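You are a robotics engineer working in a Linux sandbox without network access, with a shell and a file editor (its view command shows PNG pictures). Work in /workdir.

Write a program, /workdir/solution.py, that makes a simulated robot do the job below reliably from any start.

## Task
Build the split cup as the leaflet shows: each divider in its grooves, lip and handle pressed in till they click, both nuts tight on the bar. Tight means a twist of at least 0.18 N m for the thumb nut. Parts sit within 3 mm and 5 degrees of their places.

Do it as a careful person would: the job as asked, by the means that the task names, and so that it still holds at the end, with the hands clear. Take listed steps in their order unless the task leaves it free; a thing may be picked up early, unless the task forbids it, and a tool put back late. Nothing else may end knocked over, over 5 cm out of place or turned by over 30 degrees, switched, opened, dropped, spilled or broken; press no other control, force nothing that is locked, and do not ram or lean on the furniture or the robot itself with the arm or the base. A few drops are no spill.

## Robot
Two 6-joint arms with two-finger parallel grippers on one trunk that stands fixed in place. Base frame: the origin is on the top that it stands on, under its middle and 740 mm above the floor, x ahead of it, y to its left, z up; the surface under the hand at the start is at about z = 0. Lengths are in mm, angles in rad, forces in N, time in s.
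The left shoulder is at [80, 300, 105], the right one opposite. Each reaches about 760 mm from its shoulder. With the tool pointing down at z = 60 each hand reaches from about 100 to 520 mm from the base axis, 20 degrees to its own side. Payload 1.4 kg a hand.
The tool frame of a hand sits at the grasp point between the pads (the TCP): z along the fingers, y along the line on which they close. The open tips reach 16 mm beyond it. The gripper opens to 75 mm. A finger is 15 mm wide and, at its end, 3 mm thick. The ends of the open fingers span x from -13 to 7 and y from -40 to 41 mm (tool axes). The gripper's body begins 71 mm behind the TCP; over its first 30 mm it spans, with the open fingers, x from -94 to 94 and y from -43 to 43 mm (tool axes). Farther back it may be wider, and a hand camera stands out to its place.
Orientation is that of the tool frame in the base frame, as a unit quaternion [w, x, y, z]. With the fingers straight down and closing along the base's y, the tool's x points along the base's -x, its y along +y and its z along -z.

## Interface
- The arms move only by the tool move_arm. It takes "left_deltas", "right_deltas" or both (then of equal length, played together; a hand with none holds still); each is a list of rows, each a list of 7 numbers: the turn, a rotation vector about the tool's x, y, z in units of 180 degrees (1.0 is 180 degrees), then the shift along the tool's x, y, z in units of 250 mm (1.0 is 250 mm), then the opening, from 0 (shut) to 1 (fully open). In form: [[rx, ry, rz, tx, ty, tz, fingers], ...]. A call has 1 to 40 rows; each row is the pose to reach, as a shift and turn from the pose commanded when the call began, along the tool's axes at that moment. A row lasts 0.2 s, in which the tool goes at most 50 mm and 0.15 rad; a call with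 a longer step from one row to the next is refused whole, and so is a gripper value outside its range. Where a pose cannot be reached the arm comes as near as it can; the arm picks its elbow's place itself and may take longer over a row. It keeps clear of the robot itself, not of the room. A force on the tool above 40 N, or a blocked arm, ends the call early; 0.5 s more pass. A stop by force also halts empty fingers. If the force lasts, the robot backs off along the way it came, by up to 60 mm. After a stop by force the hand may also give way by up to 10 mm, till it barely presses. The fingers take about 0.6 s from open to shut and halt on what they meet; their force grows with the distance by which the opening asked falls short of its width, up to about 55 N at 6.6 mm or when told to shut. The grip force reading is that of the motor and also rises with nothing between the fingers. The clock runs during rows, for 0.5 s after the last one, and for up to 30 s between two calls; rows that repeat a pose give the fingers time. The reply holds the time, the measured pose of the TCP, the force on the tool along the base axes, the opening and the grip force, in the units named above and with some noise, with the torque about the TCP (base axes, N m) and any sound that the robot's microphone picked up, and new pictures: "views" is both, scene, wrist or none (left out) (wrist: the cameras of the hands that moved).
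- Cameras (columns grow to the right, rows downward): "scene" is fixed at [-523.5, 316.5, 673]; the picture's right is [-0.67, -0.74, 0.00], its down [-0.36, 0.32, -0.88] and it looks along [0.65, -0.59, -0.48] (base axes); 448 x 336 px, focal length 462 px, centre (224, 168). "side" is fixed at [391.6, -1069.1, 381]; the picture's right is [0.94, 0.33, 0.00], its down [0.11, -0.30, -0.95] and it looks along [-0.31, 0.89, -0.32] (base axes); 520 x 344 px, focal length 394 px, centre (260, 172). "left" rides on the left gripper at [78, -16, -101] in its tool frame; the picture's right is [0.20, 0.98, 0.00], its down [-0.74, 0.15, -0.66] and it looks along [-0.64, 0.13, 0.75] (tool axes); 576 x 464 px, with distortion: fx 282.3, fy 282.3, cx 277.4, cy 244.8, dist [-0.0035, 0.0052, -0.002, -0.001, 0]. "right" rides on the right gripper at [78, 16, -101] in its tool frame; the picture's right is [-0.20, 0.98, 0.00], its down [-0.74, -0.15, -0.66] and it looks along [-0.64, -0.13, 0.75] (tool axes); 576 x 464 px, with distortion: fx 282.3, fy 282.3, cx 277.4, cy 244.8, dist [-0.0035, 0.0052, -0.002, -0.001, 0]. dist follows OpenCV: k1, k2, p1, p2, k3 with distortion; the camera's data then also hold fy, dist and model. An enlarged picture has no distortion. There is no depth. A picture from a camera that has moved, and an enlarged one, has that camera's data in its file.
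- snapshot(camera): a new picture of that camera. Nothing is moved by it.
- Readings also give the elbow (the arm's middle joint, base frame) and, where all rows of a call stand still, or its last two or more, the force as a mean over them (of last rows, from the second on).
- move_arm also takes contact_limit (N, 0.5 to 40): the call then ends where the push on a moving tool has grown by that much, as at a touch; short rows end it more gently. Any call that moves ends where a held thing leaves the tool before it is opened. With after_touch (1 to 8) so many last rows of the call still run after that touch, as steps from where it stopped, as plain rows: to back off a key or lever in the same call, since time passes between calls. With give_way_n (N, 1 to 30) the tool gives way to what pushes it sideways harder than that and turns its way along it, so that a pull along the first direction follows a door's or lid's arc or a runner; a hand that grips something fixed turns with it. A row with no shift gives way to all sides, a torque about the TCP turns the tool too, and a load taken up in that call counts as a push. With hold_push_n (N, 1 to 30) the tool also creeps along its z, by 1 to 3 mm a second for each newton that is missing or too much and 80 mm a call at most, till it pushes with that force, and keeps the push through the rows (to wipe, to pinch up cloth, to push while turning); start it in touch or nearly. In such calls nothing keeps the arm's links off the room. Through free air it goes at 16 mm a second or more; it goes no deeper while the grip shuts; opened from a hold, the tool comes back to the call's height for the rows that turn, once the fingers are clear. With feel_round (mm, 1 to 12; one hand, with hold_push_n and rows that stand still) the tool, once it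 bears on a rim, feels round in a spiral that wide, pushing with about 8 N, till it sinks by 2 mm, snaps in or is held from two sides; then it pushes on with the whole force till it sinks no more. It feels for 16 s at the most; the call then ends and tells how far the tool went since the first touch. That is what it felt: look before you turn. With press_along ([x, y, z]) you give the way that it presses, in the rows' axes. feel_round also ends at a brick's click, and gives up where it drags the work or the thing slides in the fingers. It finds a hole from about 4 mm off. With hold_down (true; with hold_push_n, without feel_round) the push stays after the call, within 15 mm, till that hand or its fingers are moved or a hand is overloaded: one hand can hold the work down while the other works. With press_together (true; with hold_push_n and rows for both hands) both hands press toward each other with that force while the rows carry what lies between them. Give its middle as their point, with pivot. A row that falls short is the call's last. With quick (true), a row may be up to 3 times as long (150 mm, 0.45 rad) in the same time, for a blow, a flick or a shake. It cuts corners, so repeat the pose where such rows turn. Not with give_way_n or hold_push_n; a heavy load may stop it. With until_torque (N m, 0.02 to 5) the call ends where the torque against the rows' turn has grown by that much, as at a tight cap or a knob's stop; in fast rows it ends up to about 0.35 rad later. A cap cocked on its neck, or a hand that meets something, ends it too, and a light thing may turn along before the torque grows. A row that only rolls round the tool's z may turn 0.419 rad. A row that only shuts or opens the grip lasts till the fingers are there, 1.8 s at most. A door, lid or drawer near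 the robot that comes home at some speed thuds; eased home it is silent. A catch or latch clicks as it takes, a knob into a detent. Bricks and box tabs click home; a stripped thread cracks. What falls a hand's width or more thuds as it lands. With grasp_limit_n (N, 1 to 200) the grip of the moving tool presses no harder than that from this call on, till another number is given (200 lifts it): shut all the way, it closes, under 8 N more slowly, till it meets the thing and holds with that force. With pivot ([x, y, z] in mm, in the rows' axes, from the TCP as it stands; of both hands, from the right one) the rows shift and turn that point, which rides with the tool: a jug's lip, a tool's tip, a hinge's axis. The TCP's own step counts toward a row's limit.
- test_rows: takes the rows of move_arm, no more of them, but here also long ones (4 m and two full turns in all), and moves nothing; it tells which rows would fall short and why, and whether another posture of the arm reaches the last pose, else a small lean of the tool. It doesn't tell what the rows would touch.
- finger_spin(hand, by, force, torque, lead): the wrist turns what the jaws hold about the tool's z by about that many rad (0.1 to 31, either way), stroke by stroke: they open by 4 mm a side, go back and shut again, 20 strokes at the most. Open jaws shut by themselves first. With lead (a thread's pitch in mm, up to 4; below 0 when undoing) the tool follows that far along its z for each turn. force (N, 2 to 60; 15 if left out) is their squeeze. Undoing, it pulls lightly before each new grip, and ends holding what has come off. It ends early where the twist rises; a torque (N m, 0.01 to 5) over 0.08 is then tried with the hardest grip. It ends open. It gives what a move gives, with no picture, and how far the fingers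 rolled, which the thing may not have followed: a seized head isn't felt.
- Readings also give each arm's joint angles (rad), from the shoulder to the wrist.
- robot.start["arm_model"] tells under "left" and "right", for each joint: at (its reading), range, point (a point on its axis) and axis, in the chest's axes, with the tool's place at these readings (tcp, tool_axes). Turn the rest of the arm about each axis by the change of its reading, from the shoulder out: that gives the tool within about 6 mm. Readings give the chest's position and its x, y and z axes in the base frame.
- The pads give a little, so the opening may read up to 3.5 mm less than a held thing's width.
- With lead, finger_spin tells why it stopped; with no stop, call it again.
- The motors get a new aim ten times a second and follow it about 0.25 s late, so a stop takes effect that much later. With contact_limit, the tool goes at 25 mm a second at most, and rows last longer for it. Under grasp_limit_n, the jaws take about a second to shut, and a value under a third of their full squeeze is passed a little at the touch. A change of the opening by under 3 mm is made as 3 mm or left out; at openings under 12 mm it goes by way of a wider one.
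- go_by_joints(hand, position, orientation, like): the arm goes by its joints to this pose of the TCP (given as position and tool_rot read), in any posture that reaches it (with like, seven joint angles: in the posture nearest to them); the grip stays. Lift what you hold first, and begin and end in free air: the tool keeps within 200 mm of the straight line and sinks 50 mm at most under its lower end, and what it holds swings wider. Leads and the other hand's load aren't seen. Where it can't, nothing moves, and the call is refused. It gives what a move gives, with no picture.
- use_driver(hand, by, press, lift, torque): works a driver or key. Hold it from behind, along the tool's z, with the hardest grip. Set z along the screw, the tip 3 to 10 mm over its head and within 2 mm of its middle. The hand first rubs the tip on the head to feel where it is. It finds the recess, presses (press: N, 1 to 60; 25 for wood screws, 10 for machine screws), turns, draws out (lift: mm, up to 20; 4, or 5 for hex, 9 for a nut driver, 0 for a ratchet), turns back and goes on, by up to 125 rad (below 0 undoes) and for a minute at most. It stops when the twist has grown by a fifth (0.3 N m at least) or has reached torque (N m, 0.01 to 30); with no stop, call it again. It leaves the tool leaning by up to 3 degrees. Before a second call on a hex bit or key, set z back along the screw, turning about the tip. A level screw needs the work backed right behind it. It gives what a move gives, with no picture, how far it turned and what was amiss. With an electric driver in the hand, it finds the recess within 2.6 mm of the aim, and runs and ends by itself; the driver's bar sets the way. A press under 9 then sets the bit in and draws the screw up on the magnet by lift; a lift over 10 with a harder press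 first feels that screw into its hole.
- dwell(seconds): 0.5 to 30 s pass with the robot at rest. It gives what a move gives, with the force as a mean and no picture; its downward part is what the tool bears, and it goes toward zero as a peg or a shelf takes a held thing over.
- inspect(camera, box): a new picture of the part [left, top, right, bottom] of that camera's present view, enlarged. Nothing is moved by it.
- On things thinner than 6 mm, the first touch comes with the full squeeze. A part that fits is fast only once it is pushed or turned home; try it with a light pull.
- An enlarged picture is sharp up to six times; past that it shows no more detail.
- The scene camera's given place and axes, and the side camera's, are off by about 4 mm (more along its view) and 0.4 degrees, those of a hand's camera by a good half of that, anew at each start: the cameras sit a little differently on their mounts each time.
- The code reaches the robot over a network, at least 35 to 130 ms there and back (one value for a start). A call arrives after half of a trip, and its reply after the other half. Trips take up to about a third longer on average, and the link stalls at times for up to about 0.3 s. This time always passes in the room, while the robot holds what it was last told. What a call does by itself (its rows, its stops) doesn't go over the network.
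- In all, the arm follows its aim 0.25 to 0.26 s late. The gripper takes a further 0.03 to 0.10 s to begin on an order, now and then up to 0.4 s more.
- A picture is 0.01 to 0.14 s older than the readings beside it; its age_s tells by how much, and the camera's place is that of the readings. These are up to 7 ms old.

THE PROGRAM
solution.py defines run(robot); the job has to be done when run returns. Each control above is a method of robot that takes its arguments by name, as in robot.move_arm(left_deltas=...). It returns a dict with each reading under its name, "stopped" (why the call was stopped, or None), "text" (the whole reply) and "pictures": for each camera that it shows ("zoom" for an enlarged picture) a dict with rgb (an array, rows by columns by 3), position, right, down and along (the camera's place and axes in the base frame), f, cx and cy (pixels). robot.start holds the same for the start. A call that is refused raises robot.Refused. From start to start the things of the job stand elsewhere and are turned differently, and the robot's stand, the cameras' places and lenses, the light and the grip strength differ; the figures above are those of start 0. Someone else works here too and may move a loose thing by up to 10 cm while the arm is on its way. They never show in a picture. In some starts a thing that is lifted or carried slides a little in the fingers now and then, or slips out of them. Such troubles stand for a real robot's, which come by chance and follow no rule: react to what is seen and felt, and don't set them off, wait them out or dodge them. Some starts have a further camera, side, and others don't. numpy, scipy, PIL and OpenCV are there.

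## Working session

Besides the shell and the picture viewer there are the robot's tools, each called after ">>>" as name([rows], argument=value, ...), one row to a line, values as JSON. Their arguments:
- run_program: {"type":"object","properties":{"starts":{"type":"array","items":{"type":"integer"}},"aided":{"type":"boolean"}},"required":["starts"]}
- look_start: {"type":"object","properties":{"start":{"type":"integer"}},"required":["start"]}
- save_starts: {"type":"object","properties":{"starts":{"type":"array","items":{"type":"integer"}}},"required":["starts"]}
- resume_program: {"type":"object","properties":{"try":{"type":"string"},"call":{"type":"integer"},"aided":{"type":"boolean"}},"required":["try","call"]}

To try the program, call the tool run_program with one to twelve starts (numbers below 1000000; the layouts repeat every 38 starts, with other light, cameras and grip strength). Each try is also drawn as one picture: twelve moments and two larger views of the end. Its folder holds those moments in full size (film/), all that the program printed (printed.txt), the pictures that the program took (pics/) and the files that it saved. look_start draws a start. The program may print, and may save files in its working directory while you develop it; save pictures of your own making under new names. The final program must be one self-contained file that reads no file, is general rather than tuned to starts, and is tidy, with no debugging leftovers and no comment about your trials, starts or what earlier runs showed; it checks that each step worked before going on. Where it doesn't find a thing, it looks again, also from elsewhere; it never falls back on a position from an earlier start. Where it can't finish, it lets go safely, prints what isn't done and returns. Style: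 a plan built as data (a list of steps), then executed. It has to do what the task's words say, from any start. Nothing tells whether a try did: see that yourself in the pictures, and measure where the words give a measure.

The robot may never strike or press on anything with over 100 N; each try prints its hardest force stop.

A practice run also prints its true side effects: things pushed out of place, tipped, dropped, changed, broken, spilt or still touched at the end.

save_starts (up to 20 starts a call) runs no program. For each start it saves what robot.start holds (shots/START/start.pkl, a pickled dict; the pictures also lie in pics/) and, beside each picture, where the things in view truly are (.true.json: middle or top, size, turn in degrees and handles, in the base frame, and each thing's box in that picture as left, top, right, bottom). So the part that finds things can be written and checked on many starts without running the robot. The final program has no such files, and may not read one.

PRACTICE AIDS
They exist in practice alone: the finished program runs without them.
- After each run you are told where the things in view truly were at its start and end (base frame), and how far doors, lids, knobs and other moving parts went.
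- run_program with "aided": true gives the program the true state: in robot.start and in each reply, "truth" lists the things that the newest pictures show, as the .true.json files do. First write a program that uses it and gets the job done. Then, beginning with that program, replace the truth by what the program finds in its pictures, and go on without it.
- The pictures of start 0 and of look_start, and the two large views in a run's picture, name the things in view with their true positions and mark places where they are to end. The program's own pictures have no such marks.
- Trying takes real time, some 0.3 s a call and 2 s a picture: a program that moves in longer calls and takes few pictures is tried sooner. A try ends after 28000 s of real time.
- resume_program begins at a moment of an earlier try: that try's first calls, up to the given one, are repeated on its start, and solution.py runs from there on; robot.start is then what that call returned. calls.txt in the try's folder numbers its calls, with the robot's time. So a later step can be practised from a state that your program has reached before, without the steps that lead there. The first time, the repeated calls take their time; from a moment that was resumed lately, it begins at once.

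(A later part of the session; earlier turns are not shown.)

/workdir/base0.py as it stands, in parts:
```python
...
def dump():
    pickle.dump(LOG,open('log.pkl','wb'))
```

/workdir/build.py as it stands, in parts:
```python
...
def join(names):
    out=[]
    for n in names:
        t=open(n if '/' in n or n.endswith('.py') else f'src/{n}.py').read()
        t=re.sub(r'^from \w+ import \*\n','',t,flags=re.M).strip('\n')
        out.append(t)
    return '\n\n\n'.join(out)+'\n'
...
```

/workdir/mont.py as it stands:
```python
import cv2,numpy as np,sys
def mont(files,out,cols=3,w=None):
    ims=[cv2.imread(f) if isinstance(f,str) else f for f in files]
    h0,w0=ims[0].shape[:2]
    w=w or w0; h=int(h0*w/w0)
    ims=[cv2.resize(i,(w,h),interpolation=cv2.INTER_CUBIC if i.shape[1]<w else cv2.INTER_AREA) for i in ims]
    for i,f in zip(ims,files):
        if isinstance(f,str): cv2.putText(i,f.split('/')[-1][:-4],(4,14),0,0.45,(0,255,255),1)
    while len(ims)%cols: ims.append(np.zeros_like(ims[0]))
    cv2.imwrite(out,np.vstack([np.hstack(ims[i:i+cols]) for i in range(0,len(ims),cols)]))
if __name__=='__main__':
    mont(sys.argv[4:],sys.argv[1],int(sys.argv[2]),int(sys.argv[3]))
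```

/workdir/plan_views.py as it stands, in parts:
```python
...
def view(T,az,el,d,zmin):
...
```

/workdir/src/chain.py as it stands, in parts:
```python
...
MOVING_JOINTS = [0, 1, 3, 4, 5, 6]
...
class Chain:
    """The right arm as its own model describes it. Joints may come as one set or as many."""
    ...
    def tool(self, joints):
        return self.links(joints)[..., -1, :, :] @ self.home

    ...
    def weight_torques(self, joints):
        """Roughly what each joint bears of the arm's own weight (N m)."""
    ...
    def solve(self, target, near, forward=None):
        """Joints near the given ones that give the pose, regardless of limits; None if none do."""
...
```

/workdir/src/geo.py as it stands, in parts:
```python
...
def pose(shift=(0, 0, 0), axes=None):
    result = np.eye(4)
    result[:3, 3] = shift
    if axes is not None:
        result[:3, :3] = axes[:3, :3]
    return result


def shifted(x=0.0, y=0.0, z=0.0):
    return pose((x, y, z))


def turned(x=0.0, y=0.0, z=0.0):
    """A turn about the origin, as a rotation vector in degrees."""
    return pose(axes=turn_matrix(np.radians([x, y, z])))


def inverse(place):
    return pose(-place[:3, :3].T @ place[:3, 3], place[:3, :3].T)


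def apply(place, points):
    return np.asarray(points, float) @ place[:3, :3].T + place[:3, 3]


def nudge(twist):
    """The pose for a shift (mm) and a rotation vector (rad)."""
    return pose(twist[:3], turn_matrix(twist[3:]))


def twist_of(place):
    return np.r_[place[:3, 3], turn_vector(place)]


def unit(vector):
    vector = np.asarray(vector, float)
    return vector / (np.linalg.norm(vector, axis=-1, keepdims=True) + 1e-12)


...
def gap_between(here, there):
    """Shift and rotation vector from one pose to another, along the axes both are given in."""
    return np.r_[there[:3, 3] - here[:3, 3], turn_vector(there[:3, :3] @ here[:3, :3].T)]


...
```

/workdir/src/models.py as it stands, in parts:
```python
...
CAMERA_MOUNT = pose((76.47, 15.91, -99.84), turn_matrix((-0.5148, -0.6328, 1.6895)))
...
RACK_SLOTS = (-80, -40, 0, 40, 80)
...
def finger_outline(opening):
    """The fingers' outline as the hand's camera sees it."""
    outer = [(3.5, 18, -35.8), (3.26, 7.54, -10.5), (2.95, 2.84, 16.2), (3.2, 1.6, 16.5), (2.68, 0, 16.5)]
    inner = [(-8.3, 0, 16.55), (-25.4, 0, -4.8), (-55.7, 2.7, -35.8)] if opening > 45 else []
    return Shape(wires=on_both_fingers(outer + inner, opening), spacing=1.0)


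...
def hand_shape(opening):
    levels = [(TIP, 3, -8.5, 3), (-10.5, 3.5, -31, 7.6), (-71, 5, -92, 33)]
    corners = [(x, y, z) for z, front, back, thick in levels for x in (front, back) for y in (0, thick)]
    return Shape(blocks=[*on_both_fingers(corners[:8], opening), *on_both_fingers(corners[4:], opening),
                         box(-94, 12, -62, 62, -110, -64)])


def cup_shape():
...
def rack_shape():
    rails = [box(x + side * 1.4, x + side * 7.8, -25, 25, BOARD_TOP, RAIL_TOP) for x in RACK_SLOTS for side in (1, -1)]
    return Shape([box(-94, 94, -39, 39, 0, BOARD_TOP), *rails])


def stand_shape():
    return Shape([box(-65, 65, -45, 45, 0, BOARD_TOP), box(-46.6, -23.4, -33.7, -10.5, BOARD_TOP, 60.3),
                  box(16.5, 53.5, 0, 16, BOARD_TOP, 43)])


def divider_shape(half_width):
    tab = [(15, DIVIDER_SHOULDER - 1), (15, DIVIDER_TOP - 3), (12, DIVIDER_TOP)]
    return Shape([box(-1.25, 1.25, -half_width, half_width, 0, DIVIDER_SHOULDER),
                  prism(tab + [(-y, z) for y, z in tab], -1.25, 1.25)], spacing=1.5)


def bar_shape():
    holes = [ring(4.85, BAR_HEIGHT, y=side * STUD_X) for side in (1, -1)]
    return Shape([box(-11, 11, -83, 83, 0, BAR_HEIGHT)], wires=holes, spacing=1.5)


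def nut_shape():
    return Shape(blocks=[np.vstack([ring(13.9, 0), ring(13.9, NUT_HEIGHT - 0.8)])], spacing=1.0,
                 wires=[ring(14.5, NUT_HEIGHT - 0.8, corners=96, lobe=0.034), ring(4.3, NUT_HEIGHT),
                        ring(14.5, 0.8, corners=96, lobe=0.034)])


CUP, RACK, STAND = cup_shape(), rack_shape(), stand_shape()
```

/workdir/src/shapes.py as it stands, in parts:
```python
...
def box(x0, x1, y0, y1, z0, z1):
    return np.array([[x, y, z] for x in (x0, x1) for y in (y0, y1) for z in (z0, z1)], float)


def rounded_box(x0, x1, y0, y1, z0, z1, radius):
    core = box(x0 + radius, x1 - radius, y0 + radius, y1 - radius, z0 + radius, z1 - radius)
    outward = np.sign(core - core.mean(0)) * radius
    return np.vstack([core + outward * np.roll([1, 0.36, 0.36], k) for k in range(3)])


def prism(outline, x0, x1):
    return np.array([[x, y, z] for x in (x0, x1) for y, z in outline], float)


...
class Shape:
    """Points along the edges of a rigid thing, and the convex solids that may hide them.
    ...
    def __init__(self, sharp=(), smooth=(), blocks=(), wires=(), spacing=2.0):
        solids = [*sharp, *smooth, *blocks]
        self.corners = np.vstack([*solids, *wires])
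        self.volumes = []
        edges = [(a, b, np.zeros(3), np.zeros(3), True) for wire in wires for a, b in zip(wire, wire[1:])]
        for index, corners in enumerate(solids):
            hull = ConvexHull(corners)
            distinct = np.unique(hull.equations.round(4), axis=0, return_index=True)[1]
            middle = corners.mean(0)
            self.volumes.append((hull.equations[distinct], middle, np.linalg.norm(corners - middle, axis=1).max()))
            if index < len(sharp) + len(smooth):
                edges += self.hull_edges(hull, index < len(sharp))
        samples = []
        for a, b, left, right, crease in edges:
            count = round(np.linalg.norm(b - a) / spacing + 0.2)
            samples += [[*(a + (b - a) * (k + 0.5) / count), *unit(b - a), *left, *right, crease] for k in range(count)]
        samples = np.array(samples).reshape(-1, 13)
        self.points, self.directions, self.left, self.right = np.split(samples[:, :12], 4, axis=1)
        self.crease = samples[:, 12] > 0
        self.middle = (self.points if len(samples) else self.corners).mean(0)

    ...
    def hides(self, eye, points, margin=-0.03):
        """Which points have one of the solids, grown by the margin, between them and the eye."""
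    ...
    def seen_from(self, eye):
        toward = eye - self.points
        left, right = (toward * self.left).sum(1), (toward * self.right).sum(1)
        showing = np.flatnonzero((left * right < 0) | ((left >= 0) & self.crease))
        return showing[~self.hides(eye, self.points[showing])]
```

View /workdir/pics/a.png

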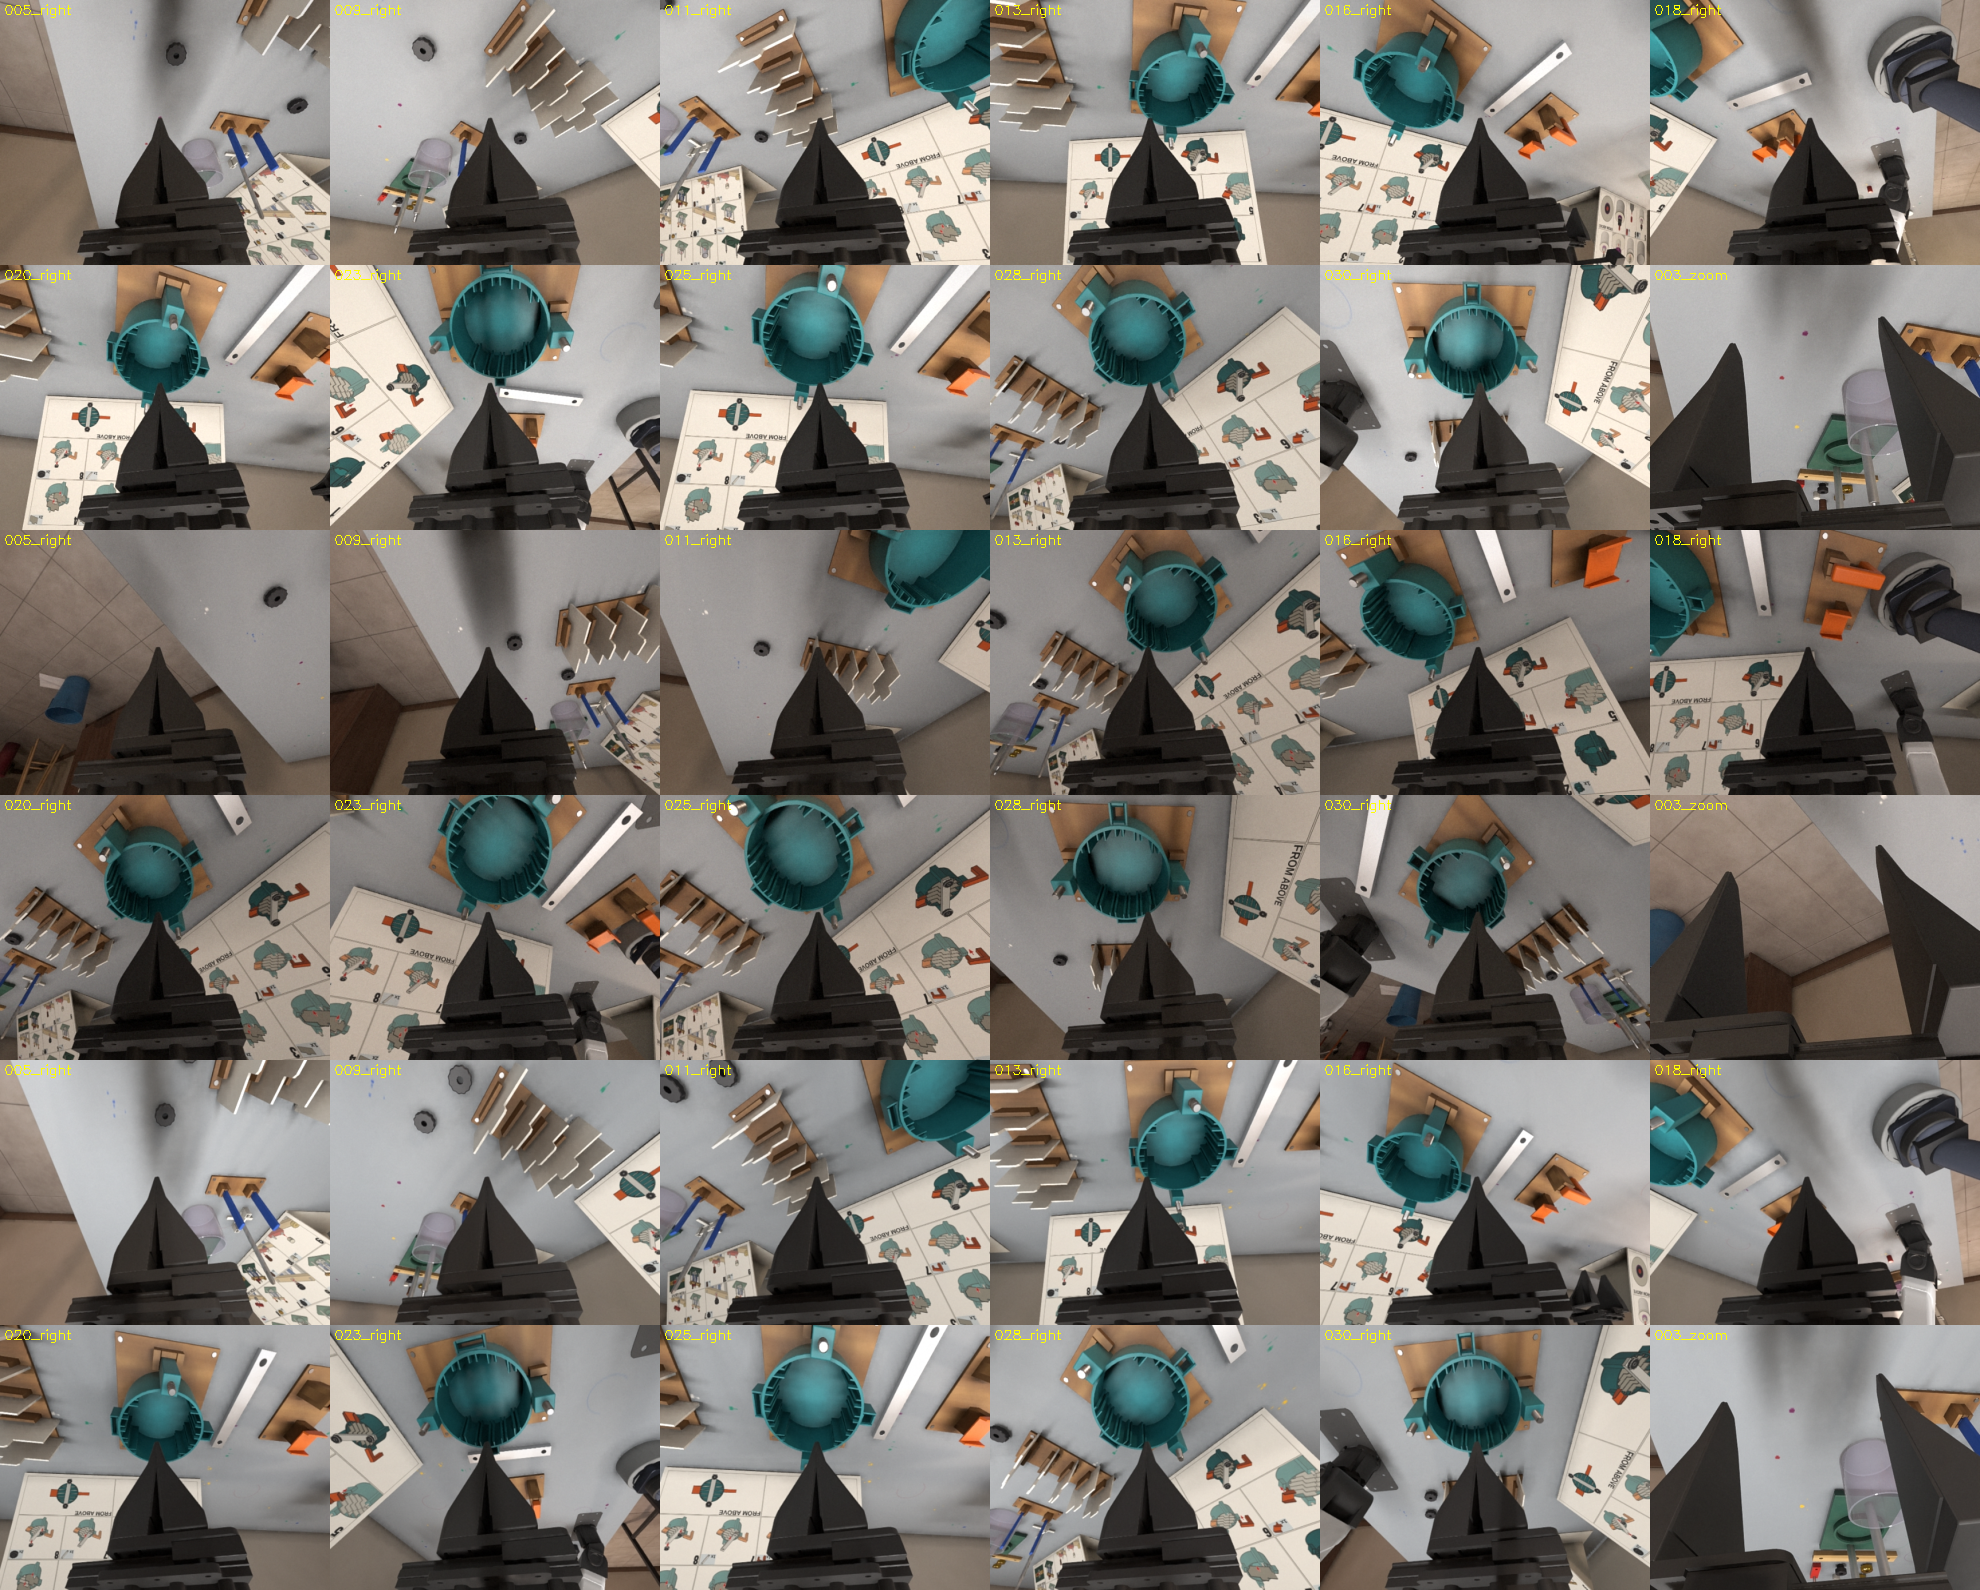

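```bash
cd /workdir && cat > src/vision.py <<'EOF'
from models import *

# ---------------------------------------------------------------- finding shapes in pictures

EDGE_DIRECTIONS = 8


class Picture:
    """A picture with its lens. Points are given in the camera's axes."""

    def __init__(self, data):
        self.rgb = np.ascontiguousarray(data["rgb"], np.uint8)
        self.size = np.array(self.rgb.shape[1::-1])
        self.focal = np.array([data["f"], data.get("fy", data["f"])])
        self.centre = np.array([data["cx"], data["cy"]]) - 0.5
        self.distortion = data.get("dist")
        self.tones = cv2.GaussianBlur(20 * np.sqrt(self.rgb.astype(np.float32) + 10), (0, 0), 0.6)
        self.slopes = slope_tensor(self.tones)
        self.grain = max(1.5, 1.8 * np.sqrt(np.quantile(self.slopes[::4, ::4, ::2].sum(-1), 0.35)))

    def project(self, points):
        flat = points[..., :2] / np.maximum(points[..., 2:], 1)
        if self.distortion is not None:
            k1, k2, p1, p2, k3 = self.distortion
            x, y = flat[..., 0].clip(-2, 2), flat[..., 1].clip(-2, 2)
            r = x * x + y * y
            flat = flat * (1 + r * (k1 + r * (k2 + r * k3)))[..., None] + np.stack(
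                [2 * p1 * x * y + p2 * (r + 2 * x * x), p1 * (r + 2 * y * y) + 2 * p2 * x * y], -1)
        return flat * self.focal + self.centre

    def ray(self, pixel):
        return unit(np.r_[(np.asarray(pixel) - self.centre) / self.focal, 1])

    def holds(self, points, border=3):
        pixels = self.project(points)
        return (points[..., 2] > 20) & ((pixels > border) & (pixels < self.size - 1 - border)).all(-1)

    def nearest_edges(self, pixels, normals, reach):
        """How far along each normal the likeliest edge lies (pixels), and whether there is one."""
        steps = np.arange(-np.ceil(2.5 * reach) - 1, np.ceil(2.5 * reach) + 2)
        slopes = sample(self.slopes, pixels[:, None] + steps[:, None] * normals[:, None])
        across, along = slopes_for(slopes, normals[:, :1], normals[:, 1:])
        inner = across[:, 1:-1]
        peaks = (inner >= across[:, :-2]) & (inner > across[:, 2:]) & (inner > self.grain)
        peaks &= inner > 1.7 * along[:, 1:-1]
        best = (peaks * np.sqrt(inner) * np.exp(-0.5 * (steps[1:-1] / reach) ** 2)).argmax(1)
        rows = np.arange(len(best))
        before, top, after = (across[rows, best + k] for k in range(3))
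        fraction = 0.5 * (before - after) / np.minimum(before - 2 * top + after, -1e-6)
        return steps[best + 1] + fraction.clip(-0.5, 0.5), peaks[rows, best]


def sample(image, pixels):
    return cv2.remap(image, pixels.astype(np.float32), None, cv2.INTER_LINEAR, borderMode=cv2.BORDER_REPLICATE)


def slope_tensor(tones):
    x, y = cv2.Sobel(tones, -1, 1, 0) / 8, cv2.Sobel(tones, -1, 0, 1) / 8
    return np.dstack([(x * x).sum(-1), (x * y).sum(-1), (y * y).sum(-1)])


def slopes_for(tensor, x, y):
    """The change of colour along a direction, and at right angles to it."""
    across = tensor[..., 0] * x * x + 2 * tensor[..., 1] * x * y + tensor[..., 2] * y * y
    return np.sqrt(across.clip(0)), np.sqrt((tensor[..., 0] + tensor[..., 2] - across).clip(0))


def edge_maps(tensor, strong):
    """For each direction of the normal, how clearly an edge runs near each pixel (0 to 1)."""
    maps = []
    for angle in np.arange(EDGE_DIRECTIONS) * np.pi / EDGE_DIRECTIONS:
        across, along = slopes_for(tensor, float(np.cos(angle)), float(np.sin(angle)))
        clear = ((across - 1.5 * along) / (across + strong)).clip(0).astype(np.float32)
        maps.append(cv2.GaussianBlur(cv2.dilate(clear, np.ones((2, 2), np.uint8)), (0, 0), 1.0))
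    return maps


def direction_index(normals):
    return np.round(np.arctan2(normals[:, 1], normals[:, 0]) / np.pi * EDGE_DIRECTIONS).astype(int) % EDGE_DIRECTIONS


@dataclass
class Match:
    """Where a shape was found, and what share of its edges in view showed there."""
    place: np.ndarray
    quality: float = 0.0
    length: int = 0


@dataclass
class View:
    """Pictures taken from one pose of the hand. Blockers are pairs of a shape and its place."""
    pictures: list
    joints: np.ndarray
    opening: float
    hand: np.ndarray = None
    camera: np.ndarray = None
    own_fingers_hide: bool = True
    maps: list = None

    def unblocked(self, points, blockers=()):
        clear = np.ones(len(points), bool)
        grown = [(shape, place, 0.3) for shape, place in blockers]
        if self.own_fingers_hide:
            grown.append((hand_shape(round(self.opening)), self.hand, 0.8))
        for shape, place, margin in grown:
            into = inverse(place)
            clear[clear] = ~shape.hides(apply(into, self.camera[:3, 3]), apply(into, points[clear]), margin)
        return clear

    def showing(self, shape, place, blockers=()):
        chosen = shape.seen_from(apply(inverse(place), self.camera[:3, 3]))
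        return chosen[self.unblocked(apply(place, shape.points[chosen]), blockers)]

    def drawn(self, shape, place, chosen, picture):
        """Those of the chosen edge points that fall in the picture, their pixels and normals."""
        seen = inverse(self.camera) @ place
        chosen = chosen[picture.holds(apply(seen, shape.points[chosen]))]
        pixels = picture.project(apply(seen, shape.points[chosen]))
        along = unit(picture.project(apply(seen, shape.points[chosen] + 0.1 * shape.directions[chosen])) - pixels)
        return chosen, pixels, along[:, ::-1] * [-1, 1]

    def ground_point(self, pixel, height):
        ray = self.camera[:3, :3] @ self.pictures[0].ray(pixel)
        return self.camera[:3, 3] + ray * (height - self.camera[2, 3]) / min(ray[2], -0.05)

    def slide_onto_edges(self, shape, place, reach, blockers=()):
        """The shape moved sideways in the first picture, by up to reach (mm), to where most edges agree."""
        picture = self.pictures[0]
        _, pixels, normals = self.drawn(shape, place, self.showing(shape, place, blockers), picture)
        if len(pixels) < 12:
            return Match(place)
        self.maps = self.maps or edge_maps(picture.slopes, 2 * picture.grain)
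        distance = np.linalg.norm(apply(place, shape.middle) - self.camera[:3, 3])
        span = int(reach * picture.focal[0] / distance) + 1
        scores, directions = np.zeros((2 * span + 1, 2 * span + 1)), direction_index(normals)
        for direction in np.unique(directions):
            padded = np.pad(self.maps[direction], span)
            for u, v in pixels[directions == direction].round().astype(int):
                scores += padded[v:v + 2 * span + 1, u:u + 2 * span + 1]
        shift = np.array(np.unravel_index(scores.argmax(), scores.shape))[::-1] - span
        move = (picture.ray(pixels.mean(0) + shift) - picture.ray(pixels.mean(0))) * distance
        return Match(pose(self.camera[:3, :3] @ move) @ place, scores.max() / len(pixels), len(pixels))

    def fit(self, shape, start, slack, blockers=(), reaches=(2, 1, 0.5), expected=None):
        """Pull a shape onto the edges near it.

        The slack tells how far it may lie from where it is expected: three shifts (mm) and three
        turns about its middle (degrees), in its own axes.
        """
        middle = pose(shape.middle)
        place, expected = start @ middle, (start if expected is None else expected) @ middle
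        stiffness = np.diag(np.r_[slack[:3], np.radians(slack[3:])] ** -2.0)
        visible = self.showing(shape, start, blockers)
        for reach in reaches:
            pairs = [self.paired(shape, place @ inverse(middle), visible, picture, reach) for picture in self.pictures]
            points, planes, found, pixel_size = (np.concatenate(column) for column in zip(*pairs))
            if found.sum() < 8:
                return Match(start)
            points, scale = points - shape.middle, np.maximum(0.5 * reach, 0.5 * pixel_size)
            for _ in range(5):
                seen = inverse(self.camera) @ place
                misses, normals = (apply(seen, points) * planes).sum(1), planes @ seen[:3, :3]
                jacobian = np.c_[normals, np.cross(points, normals)]
                weighted = jacobian.T * (0.2 * found / (scale + misses ** 2 / scale) ** 2)
                pull = stiffness @ twist_of(inverse(place) @ expected) - weighted @ misses
                place = place @ nudge(np.linalg.solve(stiffness + weighted @ jacobian, pull))
        agreeing = found * np.exp(-(misses / np.maximum(0.6, pixel_size)) ** 2)
        return Match(place @ inverse(middle), agreeing.mean(), len(found))

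    def paired(self, shape, place, visible, picture, reach):
        """Edge points, each with the plane through the camera in which its edge was seen."""
        chosen, pixels, normals = self.drawn(shape, place, visible, picture)
        if not len(chosen):
            return np.zeros((0, 3)), np.zeros((0, 3)), np.zeros(0, bool), np.zeros(0)
        points = apply(inverse(self.camera) @ place, shape.points[chosen])
        pixel_size = points[:, 2] / picture.focal[0]
        offsets, found = picture.nearest_edges(pixels, normals, max(1.2, reach / pixel_size.mean()))
        flat = points[:, :2] / points[:, 2:] + normals * offsets[:, None] / picture.focal
        return shape.points[chosen], unit(np.c_[normals, -(normals * flat).sum(1)]), found, pixel_size

    def locate(self, shape, expected, slack, blockers=(), reach=6, tries=4):
        """The best of several fits from places round the expected one."""
        chance = np.random.default_rng(0)
        spread = np.r_[slack[:3], np.radians(slack[3:])]
        middle = pose(shape.middle)
        starts = [expected]
        for attempt in range(tries):
            varied = expected @ middle @ nudge(chance.normal(size=6) * spread * min(attempt, 0.7)) @ inverse(middle)
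            starts.append(self.slide_onto_edges(shape, varied, reach, blockers).place if reach else varied)
        matches = [self.fit(shape, start, slack, blockers, (2.5, 1.5, 1, 0.5), expected) for start in starts]
        best = max(matches, key=lambda match: match.quality)
        return self.fit(shape, best.place, slack, blockers, (1, 0.5, 0.3), expected)

    def from_above(self, grid, height):
        """The picture laid onto a level plane, and where on that plane it shows anything."""
        points = np.dstack([*grid, np.full_like(grid[0], height)])
        seen = apply(inverse(self.camera), points)
        valid = self.pictures[0].holds(seen)
        valid[valid] = self.unblocked(points[valid])
        valid = cv2.erode(valid.astype(np.uint8), np.ones((5, 5), np.uint8))
        return sample(self.pictures[0].tones, self.pictures[0].project(seen)), valid

    def search(self, shape, rest, centre, radius, headings, count, step=2.0):
        """Likely places of a shape that rests, turned to any of the headings, near the centre."""
        level = shape.seen_from(apply(inverse(rest), (3, 2, 3000)))
        level = level[np.abs(shape.directions[level] @ rest[2, :3]) < 0.3]
        level = level[np.linspace(0, len(level) - 1, min(len(level), 160)).astype(int)]
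        points, directions = apply(rest, shape.points[level]), shape.directions[level] @ rest[:3, :3].T
        layers = np.round(points[:, 2] / 3) * 3
        span, border = int(radius / step), int(np.linalg.norm(points[:, :2], axis=1).max() / step) + 2
        ticks = np.arange(-span - border, span + border + 1) * step
        grid, maps = np.meshgrid(centre[0] + ticks, centre[1] + ticks), {}
        for height in np.unique(layers):
            tones, valid = self.from_above(grid, height)
            maps[height] = edge_maps(slope_tensor(tones) * valid[..., None], 3 * self.pictures[0].grain)
        best, best_heading = np.zeros((2, 2 * span + 1, 2 * span + 1), np.float32)
        for heading in headings:
            cells = (apply(turned(z=heading), points)[:, :2] / step).round().astype(int) + border
            scores = np.zeros_like(best)
            for (u, v), height, index in zip(cells, layers, direction_index(apply(turned(z=heading + 90), directions))):
                scores += maps[height][index][v:v + 2 * span + 1, u:u + 2 * span + 1]
            best_heading[scores > best] = heading
            best = np.maximum(best, scores)
        matches = []
        while len(matches) < count and best.max() > 0.15 * len(points):
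            v, u = np.unravel_index(best.argmax(), best.shape)
            place = shifted(centre[0] + (u - span) * step, centre[1] + (v - span) * step) @ turned(z=best_heading[v, u])
            matches.append(Match(place @ rest, best[v, u] / len(points)))
            cv2.circle(best, (int(u), int(v)), 7, 0, -1)
        return matches


def hue_mask(rgb, low, high, saturation):
    """Pixels with a hue (degrees) in the range and at least that saturation (0 to 1)."""
    hsv = cv2.cvtColor(cv2.GaussianBlur(rgb, (0, 0), 1).astype(np.float32) / 255, cv2.COLOR_RGB2HSV)
    return ((hsv[..., 0] > low) & (hsv[..., 0] < high) & (hsv[..., 1] > saturation)).astype(np.uint8)
EOF
cat > src/calibration.py <<'EOF'
from chain import *
from vision import *

# ---------------------------------------------------------------- where the hand truly is


class Calibration:
    """How the true hand differs from its readings, learnt from sightings of things that stand still.

    Its world has the table's top at z = 0 and otherwise follows the base frame.
    """

    # Joint offsets, sag per N m, shift and tilt of the arm's foot, shift and tilt of the hand.
    SPREAD = np.r_[np.radians([0.01, 2.5, 2.5, 2.5, 2.5, 2.5]), np.radians([0.001, 0.2, 0.2, 0.5, 0.5, 0.001]),
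                   0.01, 0.01, 8, np.radians([1.5, 1.5, 0.01]), 1, 1, 1, np.radians([0.3, 0.3, 0.3])]

    def __init__(self, chain):
        self.chain = chain
        self.mount = CAMERA_MOUNT
        self.errors = np.zeros(len(self.SPREAD))
        self.spots = {}
        self.sightings = []

    def hand(self, joints, errors=None):
        errors = (self.errors if errors is None else errors) * self.SPREAD
        true_joints = joints + errors[:6] + errors[6:12] * self.chain.weight_torques(joints)
        foot = pose(self.chain.foot)
        return foot @ nudge(errors[12:18]) @ inverse(foot) @ self.chain.tool(true_joints) @ nudge(errors[18:])

    def posed(self, view):
        view.hand = self.hand(view.joints)
        view.camera = view.hand @ self.mount
        return view

    def place(self, name):
        return self.upright(self.spots[name])

    @staticmethod
    def upright(spot):
        return shifted(spot[0], spot[1]) @ turned(z=spot[2])

    def learn_mount(self, view):
        """Find the camera's place on the hand from the outline of the fingers. Tells how well it fits."""
        own = View(view.pictures, view.joints, view.opening, np.eye(4), CAMERA_MOUNT, own_fingers_hide=False)
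        match = own.locate(finger_outline(view.opening), np.eye(4), (4, 3, 4, 0.25, 0.25, 0.25), reach=8, tries=8)
        if match.quality > 0.75:
            self.mount = inverse(match.place) @ CAMERA_MOUNT
        return match.quality

    def learn(self, name, shape, view, place):
        self.spots.setdefault(name, np.r_[place[:2, 3], heading_of(place)])
        self.sightings.append((name, view.joints, inverse(view.camera) @ place @ pose(shape.middle), pose(shape.middle)))
        names, joints, seen, middles = zip(*self.sightings)
        which = [list(self.spots).index(name) for name in names]
        joints, seen, count = np.array(joints), self.mount @ np.array(seen), len(self.errors)

        def misfit(values):
            found = self.hand(joints, values[:count]) @ seen
            known = np.array([self.upright(spot) for spot in values[count:].reshape(-1, 3)])[which] @ middles
            turns = Rotation.from_matrix(found[:, :3, :3] @ known[:, :3, :3].transpose(0, 2, 1)).as_rotvec()
            gaps = np.c_[(found - known)[:, :3, 3] / 0.6, np.degrees(turns) / 0.25]
            gaps *= (1 + (gaps ** 2).sum(1, keepdims=True) / 16) ** -0.3
            return np.r_[gaps.ravel(), values[:count]]

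        values = least_squares(misfit, np.r_[self.errors, np.ravel(list(self.spots.values()))], max_nfev=25, ftol=1e-4).x
        self.errors = values[:count]
        self.spots = dict(zip(self.spots, values[count:].reshape(-1, 3)))
EOF
cat >> src/geo.py <<'EOF'


def heading_of(place):
    """Where a pose's x axis points, seen from above (degrees)."""
    return np.degrees(np.arctan2(place[1, 0], place[0, 0]))
EOF
cat > dev.py <<'EOF'
import sys,pickle,time,glob; sys.path.insert(0,'/workdir/src')
from calibration import *
from mont import mont
np.set_printoptions(precision=2,suppress=True,linewidth=220)
def load(run):
    L=pickle.load(open(f'/workdir/runs/{run}/log.pkl','rb'))
    return L
def unpack(v): return dict(v,rgb=cv2.imdecode(np.frombuffer(v['rgb'],np.uint8),1))
def readq(ch,r):
    t=r['right_tool_rot']; return ch.solve(pose(r['right_position'],Rotation.from_quat(t[1:]+t[:1]).as_matrix()),np.array(r['right_joint angles'])[MOVING_JOINTS])
def views(run):
    L=load(run); ch=Chain(L[0][2]); V={}
    for i,(n,kw,r) in enumerate(L):
        if 'right_position' in r: last=r
        for k in ('right','zoom'):
            if k in r.get('pictures',{}): V[i]=View([Picture(unpack(r['pictures'][k]))],readq(ch,last),last['right_opening'])
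    return ch,V,L
def draw(view,items,k=0,scale=2,blockers=(),gamma=1):
    pic=view.pictures[k]; im=cv2.resize(cv2.LUT(pic.rgb[:,:,::-1],(255*(np.arange(256)/255)**gamma).astype(np.uint8)),None,fx=scale,fy=scale,interpolation=cv2.INTER_CUBIC)
    for j,(shape,place) in enumerate(items):
        c,px,n=view.drawn(shape,place,view.showing(shape,place,[*blockers,*items[:j],*items[j+1:]]),pic)
        for p in (px+.5)*scale-.5: cv2.circle(im,tuple((p*16).astype(int).tolist()),18,[(255,0,255),(0,255,0),(0,255,255),(255,0,0)][j%4],-1,cv2.LINE_AA,4)
    return im
def g6(a,b):
    g=gap_between(a,b); return np.r_[g[:3],np.degrees(g[3:])]
EOF
cat > t_boot.py <<'EOF'
from dev import *
def teal_spot(view):
    m=cv2.morphologyEx(hue_mask(view.pictures[0].rgb,160,215,0.3),cv2.MORPH_OPEN,np.ones((5,5)))
    m=cv2.morphologyEx(m,cv2.MORPH_CLOSE,np.ones((15,15)))
    d=cv2.distanceTransform(np.pad(m,1),cv2.DIST_L2,5); v,u=np.unravel_index(d.argmax(),d.shape)
    return d.max(),view.ground_point((u-1,v-1),62)*[1,1,0]
out={}
for st in (0,1,2,4,6,8,11,16,21,26,27,30):
    ch,V,L=views(f'008_start{st}'); cal=Calibration(ch); K=sorted(V); t=time.time()
    q=cal.learn_mount(V[K[1]]); print(st,'mount',round(q,2),g6(CAMERA_MOUNT,cal.mount))
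    S=[cal.posed(V[k]) for k in K[2:] if V[k].pictures[0].distortion is not None]
    v=max(S[:6],key=lambda v:teal_spot(v)[0]); c=teal_spot(v)[1]; ray=unit(c+[0,0,62]-v.camera[:3,3])
    G=sorted([v.slide_onto_edges(CUP,pose(c+ray*d)@turned(z=h),20) for h in range(0,180,10) for d in (-20,-7,7,20)],key=lambda m:-m.quality)
    M=[v.fit(CUP,g.place@turned(z=f),(20,20,20,5,5,10),reaches=(6,4,3,2,1)) for g in G[:8] for f in (0,180)]
    b=max(M,key=lambda m:m.quality); M2=[v.locate(CUP,b.place@turned(z=f),(5,5,5,2.5,2.5,2.5),tries=8) for f in (0,180)]
    b2=max(M2,key=lambda m:m.quality); print('  ',round(teal_spot(v)[0]),np.array([G[0].quality,b.quality]+[m.quality for m in M2]),g6(shifted(295,-200),b2.place),round(time.time()-t,1))
    cal.learn('cup',CUP,v,b2.place); o=[]
    for v in S[6:]+S[4:5]:
        cal.posed(v); m=v.locate(CUP,cal.place('cup'),(4,4,4,2,2,2),reach=20,tries=6); g=g6(cal.place('cup')@shifted(z=60),m.place@shifted(z=60)); o+=[m.quality,np.linalg.norm(g[:3]),np.linalg.norm(g[3:])]
        cal.learn('cup',CUP,v,m.place)
    print('  ',np.array(o),round(time.time()-t,1)); out[st]=cal
pickle.dump(out,open('cals.pkl','wb'))
EOF
python t_boot.py
```

```text
0 mount 0.97 [ 3.15 -0.88 -1.79 -0.03 -0.09  0.07]
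   78 [0.36 0.74 0.76 0.69] [-4.81 15.64  5.69  3.27  6.09 -2.72] 0.9
   [ 0.72 10.    0.65  0.81  4.49  0.3   0.75  1.71  0.21  0.74  0.96  0.23  0.77  0.69  0.24  0.73  0.76  0.29] 2.0
1 mount 0.96 [ 3.86  1.82 -3.35 -0.05 -0.26  0.07]
   72 [0.45 0.75 0.75 0.68] [-18.17   8.56   1.02   1.2    4.6    3.07] 0.9
   [0.69 8.74 0.87 0.77 4.13 0.43 0.73 0.84 0.48 0.79 0.95 0.36 0.78 0.7  0.29 0.72 0.84 0.35] 1.9
2 mount 0.95 [-0.24  0.96  2.59  0.17 -0.22 -0.  ]
   80 [0.4  0.73 0.73 0.66] [-0.4  -7.99 -6.88 -1.98  0.09  1.27] 0.9
   [0.7  4.77 0.86 0.79 3.97 0.22 0.7  1.5  0.35 0.79 1.32 0.27 0.8  0.49 0.38 0.69 0.8  0.23] 1.9
4 mount 0.95 [-1.24  2.57  0.72  0.12 -0.21 -0.06]
   82 [0.46 0.76 0.75 0.69] [ 2.68 -4.23 -4.19 -1.11  0.72 -0.67] 0.9
   [0.74 3.59 0.9  0.84 4.93 0.45 0.78 0.77 0.41 0.84 1.21 0.28 0.82 0.69 0.36 0.73 0.97 0.28] 1.8
6 mount 0.98 [-1.33  0.62  2.69 -0.21 -0.16  0.13]
   72 [0.44 0.75 0.74 0.67] [-14.32   1.88  -3.17  -0.26   2.38   3.65] 0.8
   [0.69 9.68 0.45 0.74 3.98 0.36 0.73 1.7  0.28 0.79 1.1  0.5  0.78 0.07 0.38 0.7  0.49 0.28] 1.8
8 mount 0.96 [ 1.44  0.94 -0.38 -0.1  -0.28  0.07]
   81 [0.48 0.76 0.75 0.67] [ 2.06 -0.98 -2.21 -0.24 -0.28  0.99] 0.9
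   [0.71 2.84 0.94 0.8  4.19 0.16 0.72 1.82 0.39 0.79 1.02 0.36 0.82 0.39 0.32 0.72 1.15 0.37] 1.8
11 mount 0.94 [-1.12  1.45  0.97  0.25 -0.25 -0.12]
   82 [0.48 0.75 0.75 0.68] [ 3.54 -2.58 -2.07 -0.63 -0.95  1.01] 0.9
   [0.73 4.83 0.68 0.79 3.97 0.26 0.73 1.39 0.44 0.8  1.47 0.4  0.83 0.42 0.51 0.72 0.78 0.18] 1.8
16 mount 0.96 [-0.1  -0.23  1.63 -0.15  0.02  0.15]
   81 [0.49 0.67 0.68 0.62] [ 20.19 -18.77  -8.73  -3.29  -2.11  -3.71] 0.9
   [ 0.66 14.    0.89  0.73  4.31  0.31  0.64  1.26  0.29  0.7   1.11  0.32  0.73  0.62  0.34  0.64  1.63  0.27] 1.9
21 mount 0.93 [ 2.06  1.11 -0.88  0.26 -0.31  0.02]
   75 [0.38 0.72 0.75 0.68] [-22.63 -23.53  -2.64  -0.28   3.86  47.3 ] 1.1
   [0.74 1.83 0.35 0.78 4.02 0.33 0.81 1.97 0.33 0.73 0.96 0.09 0.74 0.79 0.45 0.7  0.44 0.29] 2.0
26 mount 0.96 [ 0.39 -0.09 -1.95  0.2  -0.16 -0.08]
   85 [0.43 0.73 0.74 0.67] [ 8.32 -6.63 -5.19 -1.37  0.89 -2.71] 0.9
   [0.7  8.56 0.59 0.79 4.67 0.3  0.7  1.28 0.35 0.75 0.64 0.32 0.77 0.97 0.42 0.66 1.54 0.26] 1.9
27 mount 0.96 [ 0.69 -1.95 -1.73 -0.12 -0.11  0.13]
   78 [0.44 0.69 0.7  0.62] [-2.76 -4.21 -4.69 -1.63  1.2   0.94] 0.9
   [0.64 2.51 1.29 0.7  4.37 0.31 0.63 0.94 0.46 0.69 1.03 0.35 0.7  1.14 0.43 0.62 0.62 0.22] 2.0
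30 mount 0.94 [-2.26  0.59  3.05  0.05 -0.38 -0.01]
   88 [0.49 0.77 0.77 0.7 ] [14.94 -6.4  -2.37 -1.08 -3.25 -0.49] 0.9
   [0.76 6.47 0.81 0.82 2.93 0.24 0.76 1.36 0.3  0.83 1.42 0.22 0.87 1.58 0.17 0.7  1.27 0.29] 1.9
```

```bash
cd /workdir && python - <<'EOF'
t=open('src/models.py').read()
t=t.replace('''def bar_shape():''','''def lip_shape():
    wall = [(8, 27), (8, 42.4), (-24, 42.4), (-28.1, 33.4), (-5, 26.8)]
    floor = [(8, 27), (8, 29.1), (-28.1, 33.6), (-28.1, 33.4), (-5, 26.8)]
    return Shape([prism(wall, 18, 20.5), prism(wall, -20.5, -18), prism(floor, -18.5, 18.5),
                  box(-12, 12, -2, 2, 0, 27.5)], spacing=1.2)


def handle_shape():
    return Shape([box(-5, 5, -5, 5, 0, 31)], spacing=1.2,
                 smooth=[rounded_box(-7.8, 7.8, -7.8, 51.7, 29.7, 43.9, 2.9),
                         rounded_box(-7.8, 7.8, 38, 51.7, -18, 43, 2.9)])


def bar_shape():''')
t=t.replace('''CUP, RACK, STAND = cup_shape(), rack_shape(), stand_shape()
''','''CUP, RACK, STAND = cup_shape(), rack_shape(), stand_shape()
LIP, HANDLE, BAR, NUT = lip_shape(), handle_shape(), bar_shape(), nut_shape()
WIDE, MEDIUM, NARROW = divider_shape(55.3), divider_shape(51.4), divider_shape(39.2)
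LIP_IN_STAND = shifted(35.06, 8.5, 18.4) @ turned(x=2)
HANDLE_IN_STAND = shifted(-35, -23.1, 31.2) @ turned(x=-3.06)
''')
open('src/models.py','w').write(t)
t=open('src/shapes.py').read()
t=t.replace('''        solids = [*sharp, *smooth, *blocks]
''','''        self.pieces = (sharp, smooth, blocks, wires)
        solids = [*sharp, *smooth, *blocks]
''')
t+='''

def assembled(placed):
    """One shape from pairs of a shape and its place."""
    return Shape(*([apply(place, piece) for shape, place in placed for piece in shape.pieces[kind]] for kind in range(4)))
'''
open('src/shapes.py','w').write(t)
EOF
cat > t_surv.py <<'EOF'
from dev import *
cals=pickle.load(open('cals.pkl','rb'))
FR=assembled([(RACK,np.eye(4))]+[(NARROW,shifted(x,0,6)) for x in RACK_SLOTS]); FS=assembled([(STAND,np.eye(4)),(LIP,LIP_IN_STAND),(HANDLE,HANDLE_IN_STAND)])
for st,cal in cals.items():
    ch,V,L=views(f'008_start{st}'); K=sorted(V); t=time.time()
    S=[cal.posed(V[k]) for k in K[2:] if V[k].pictures[0].distortion is not None][:6]
    print(st)
    for name,sh,hs in [('rack',FR,range(0,180,3)),('stand',FS,range(0,360,4)),('bar',BAR,range(0,180,2)),('nut',NUT,(0,10,20))]:
        R=[]
        for v in S:
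            for m in v.search(sh,np.eye(4),v.ground_point((288,230),0),330,hs,3):
                f=v.locate(sh,m.place,(3,3,1.5,.7,.7,8 if name=='nut' else 3),reach=0,tries=1)
                R.append((f.quality,m.quality,*f.place[:2,3].round(),round(heading_of(f.place))))
        R.sort(key=lambda r:-r[0]*r[1]); U=[]
        for r in R:
            if all(np.hypot(r[2]-u[2],r[3]-u[3])>12 for u in U): U.append(r)
        print('  ',name,' | '.join('%.2f %.2f %d %d %d'%u for u in U[:4 if name=='nut' else 2]),round(time.time()-t,1))
EOF
python t_surv.py
```

```text
0
   rack 0.43 0.45 322 -432 -1 | 0.37 0.42 280 -430 -1 4.3
   stand 0.77 0.50 296 46 -1 | 0.29 0.36 291 -433 180 11.2
   bar 0.91 0.61 249 -57 82 | 0.68 0.47 235 -55 81 13.5
   nut 0.73 0.56 157 -523 -3 | 0.65 0.47 418 -575 13 | 0.34 0.33 366 -252 0 | 0.36 0.31 377 -653 23 14.4
1
   rack 0.37 0.46 311 -423 179 | 0.36 0.47 272 -423 -1 3.8
   stand 0.78 0.56 285 53 0 | 0.29 0.38 287 -172 -179 9.8
   bar 0.86 0.52 291 -66 82 | 0.54 0.53 405 -747 26 12.2
   nut 0.76 0.60 176 -442 1 | 0.64 0.55 248 -546 11 | 0.35 0.35 365 -642 21 | 0.32 0.32 265 -408 -1 13.1
2
   rack 0.41 0.49 291 -421 0 | 0.34 0.44 251 -420 0 3.9
   stand 0.73 0.50 260 56 0 | 0.29 0.39 275 -422 180 9.9
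   bar 0.89 0.61 178 -53 80 | 0.65 0.47 165 -51 80 12.3
   nut 0.69 0.53 182 -510 4 | 0.63 0.46 358 -521 10 | 0.36 0.29 244 -65 1 | 0.32 0.30 344 -635 20 13.1
4
   rack 0.44 0.50 293 -423 0 | 0.36 0.46 254 -423 0 3.8
   stand 0.77 0.54 263 53 0 | 0.37 0.33 262 -174 -180 9.6
   bar 0.96 0.64 223 -34 73 | 0.72 0.51 211 -31 73 12.1
   nut 0.76 0.58 163 -424 -7 | 0.75 0.57 157 -522 -2 | 0.36 0.31 346 -639 23 | 0.35 0.28 367 -142 21 13.0
6
   rack 0.44 0.55 303 -422 0 | 0.39 0.50 263 -422 0 3.8
   stand 0.76 0.55 276 54 0 | 0.38 0.36 274 -172 180 9.9
   bar 0.89 0.58 283 -67 88 | 0.77 0.47 269 -67 88 12.3
   nut 0.75 0.53 152 -499 6 | 0.75 0.52 174 -422 -11 | 0.31 0.39 215 -66 -1 | 0.32 0.34 333 -244 2 13.1
8
   rack 0.41 0.51 290 -424 0 | 0.33 0.48 250 -424 0 3.8
   stand 0.75 0.52 263 52 0 | 0.31 0.42 275 -429 -180 9.8
   bar 0.82 0.59 315 -78 90 | 0.57 0.56 418 -712 44 12.4
   nut 0.65 0.55 168 -569 7 | 0.67 0.50 300 -541 20 | 0.37 0.32 341 -638 23 | 0.30 0.37 244 -79 1 13.2
11
   rack 0.43 0.54 287 -424 0 | 0.36 0.50 247 -424 0 4.0
   stand 0.75 0.56 260 52 0 | 0.28 0.45 270 -426 -180 9.8
   bar 0.84 0.62 298 -37 93 | 0.56 0.59 395 -700 46 12.2
   nut 0.67 0.55 120 -547 -5 | 0.71 0.52 223 -564 19 | 0.37 0.33 228 -42 15 | 0.34 0.34 337 -640 21 13.0
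16
   rack 0.44 0.48 281 -423 1 | 0.32 0.47 241 -423 1 3.7
   stand 0.69 0.53 245 53 1 | 0.29 0.42 266 -428 -179 9.2
   bar 0.82 0.57 257 -64 74 | 0.62 0.43 275 -70 74 11.2
   nut 0.67 0.55 110 -523 -1 | 0.63 0.56 162 -521 -4 | 0.26 0.39 239 -194 5 | 0.27 0.37 310 -260 7 12.0
21
   rack 0.49 0.44 448 -371 45 | 0.37 0.42 420 -399 44 3.5
   stand 0.76 0.44 91 -59 45 | 0.26 0.35 441 -407 141 9.1
   bar 0.43 0.44 435 -440 47 | 0.43 0.42 457 -462 48 11.4
   nut 0.68 0.50 334 -502 3 | 0.63 0.44 505 -506 0 | 0.33 0.33 360 -228 21 | 0.34 0.31 204 -105 7 12.2
26
   rack 0.43 0.53 294 -424 0 | 0.34 0.48 254 -424 0 3.4
   stand 0.72 0.55 263 53 0 | 0.30 0.44 279 -428 -180 8.8
   bar 0.89 0.64 156 -90 90 | 0.64 0.57 177 -91 90 11.3
   nut 0.71 0.51 292 -560 4 | 0.51 0.58 155 -424 3 | 0.32 0.35 87 -91 -1 | 0.33 0.34 224 -93 -4 12.1
27
   rack 0.45 0.48 294 -423 0 | 0.33 0.51 255 -423 0 3.8
   stand 0.71 0.53 267 52 0 | 0.29 0.44 278 -428 180 9.8
   bar 0.86 0.57 232 -66 80 | 0.65 0.49 218 -64 80 12.0
   nut 0.56 0.48 340 -559 7 | 0.43 0.55 178 -565 3 | 0.37 0.39 164 -54 2 | 0.34 0.36 265 -200 -1 12.8
30
   rack 0.42 0.52 279 -424 0 | 0.42 0.38 199 -425 0 3.6
   stand 0.75 0.55 251 52 0 | 0.32 0.42 264 -430 180 9.0
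   bar 0.76 0.46 359 -22 104 | 0.51 0.48 486 -68 180 11.2
   nut 0.78 0.54 103 -482 17 | 0.66 0.53 204 -528 10 | 0.37 0.35 291 -40 -1 | 0.40 0.32 331 -640 0 12.1
```

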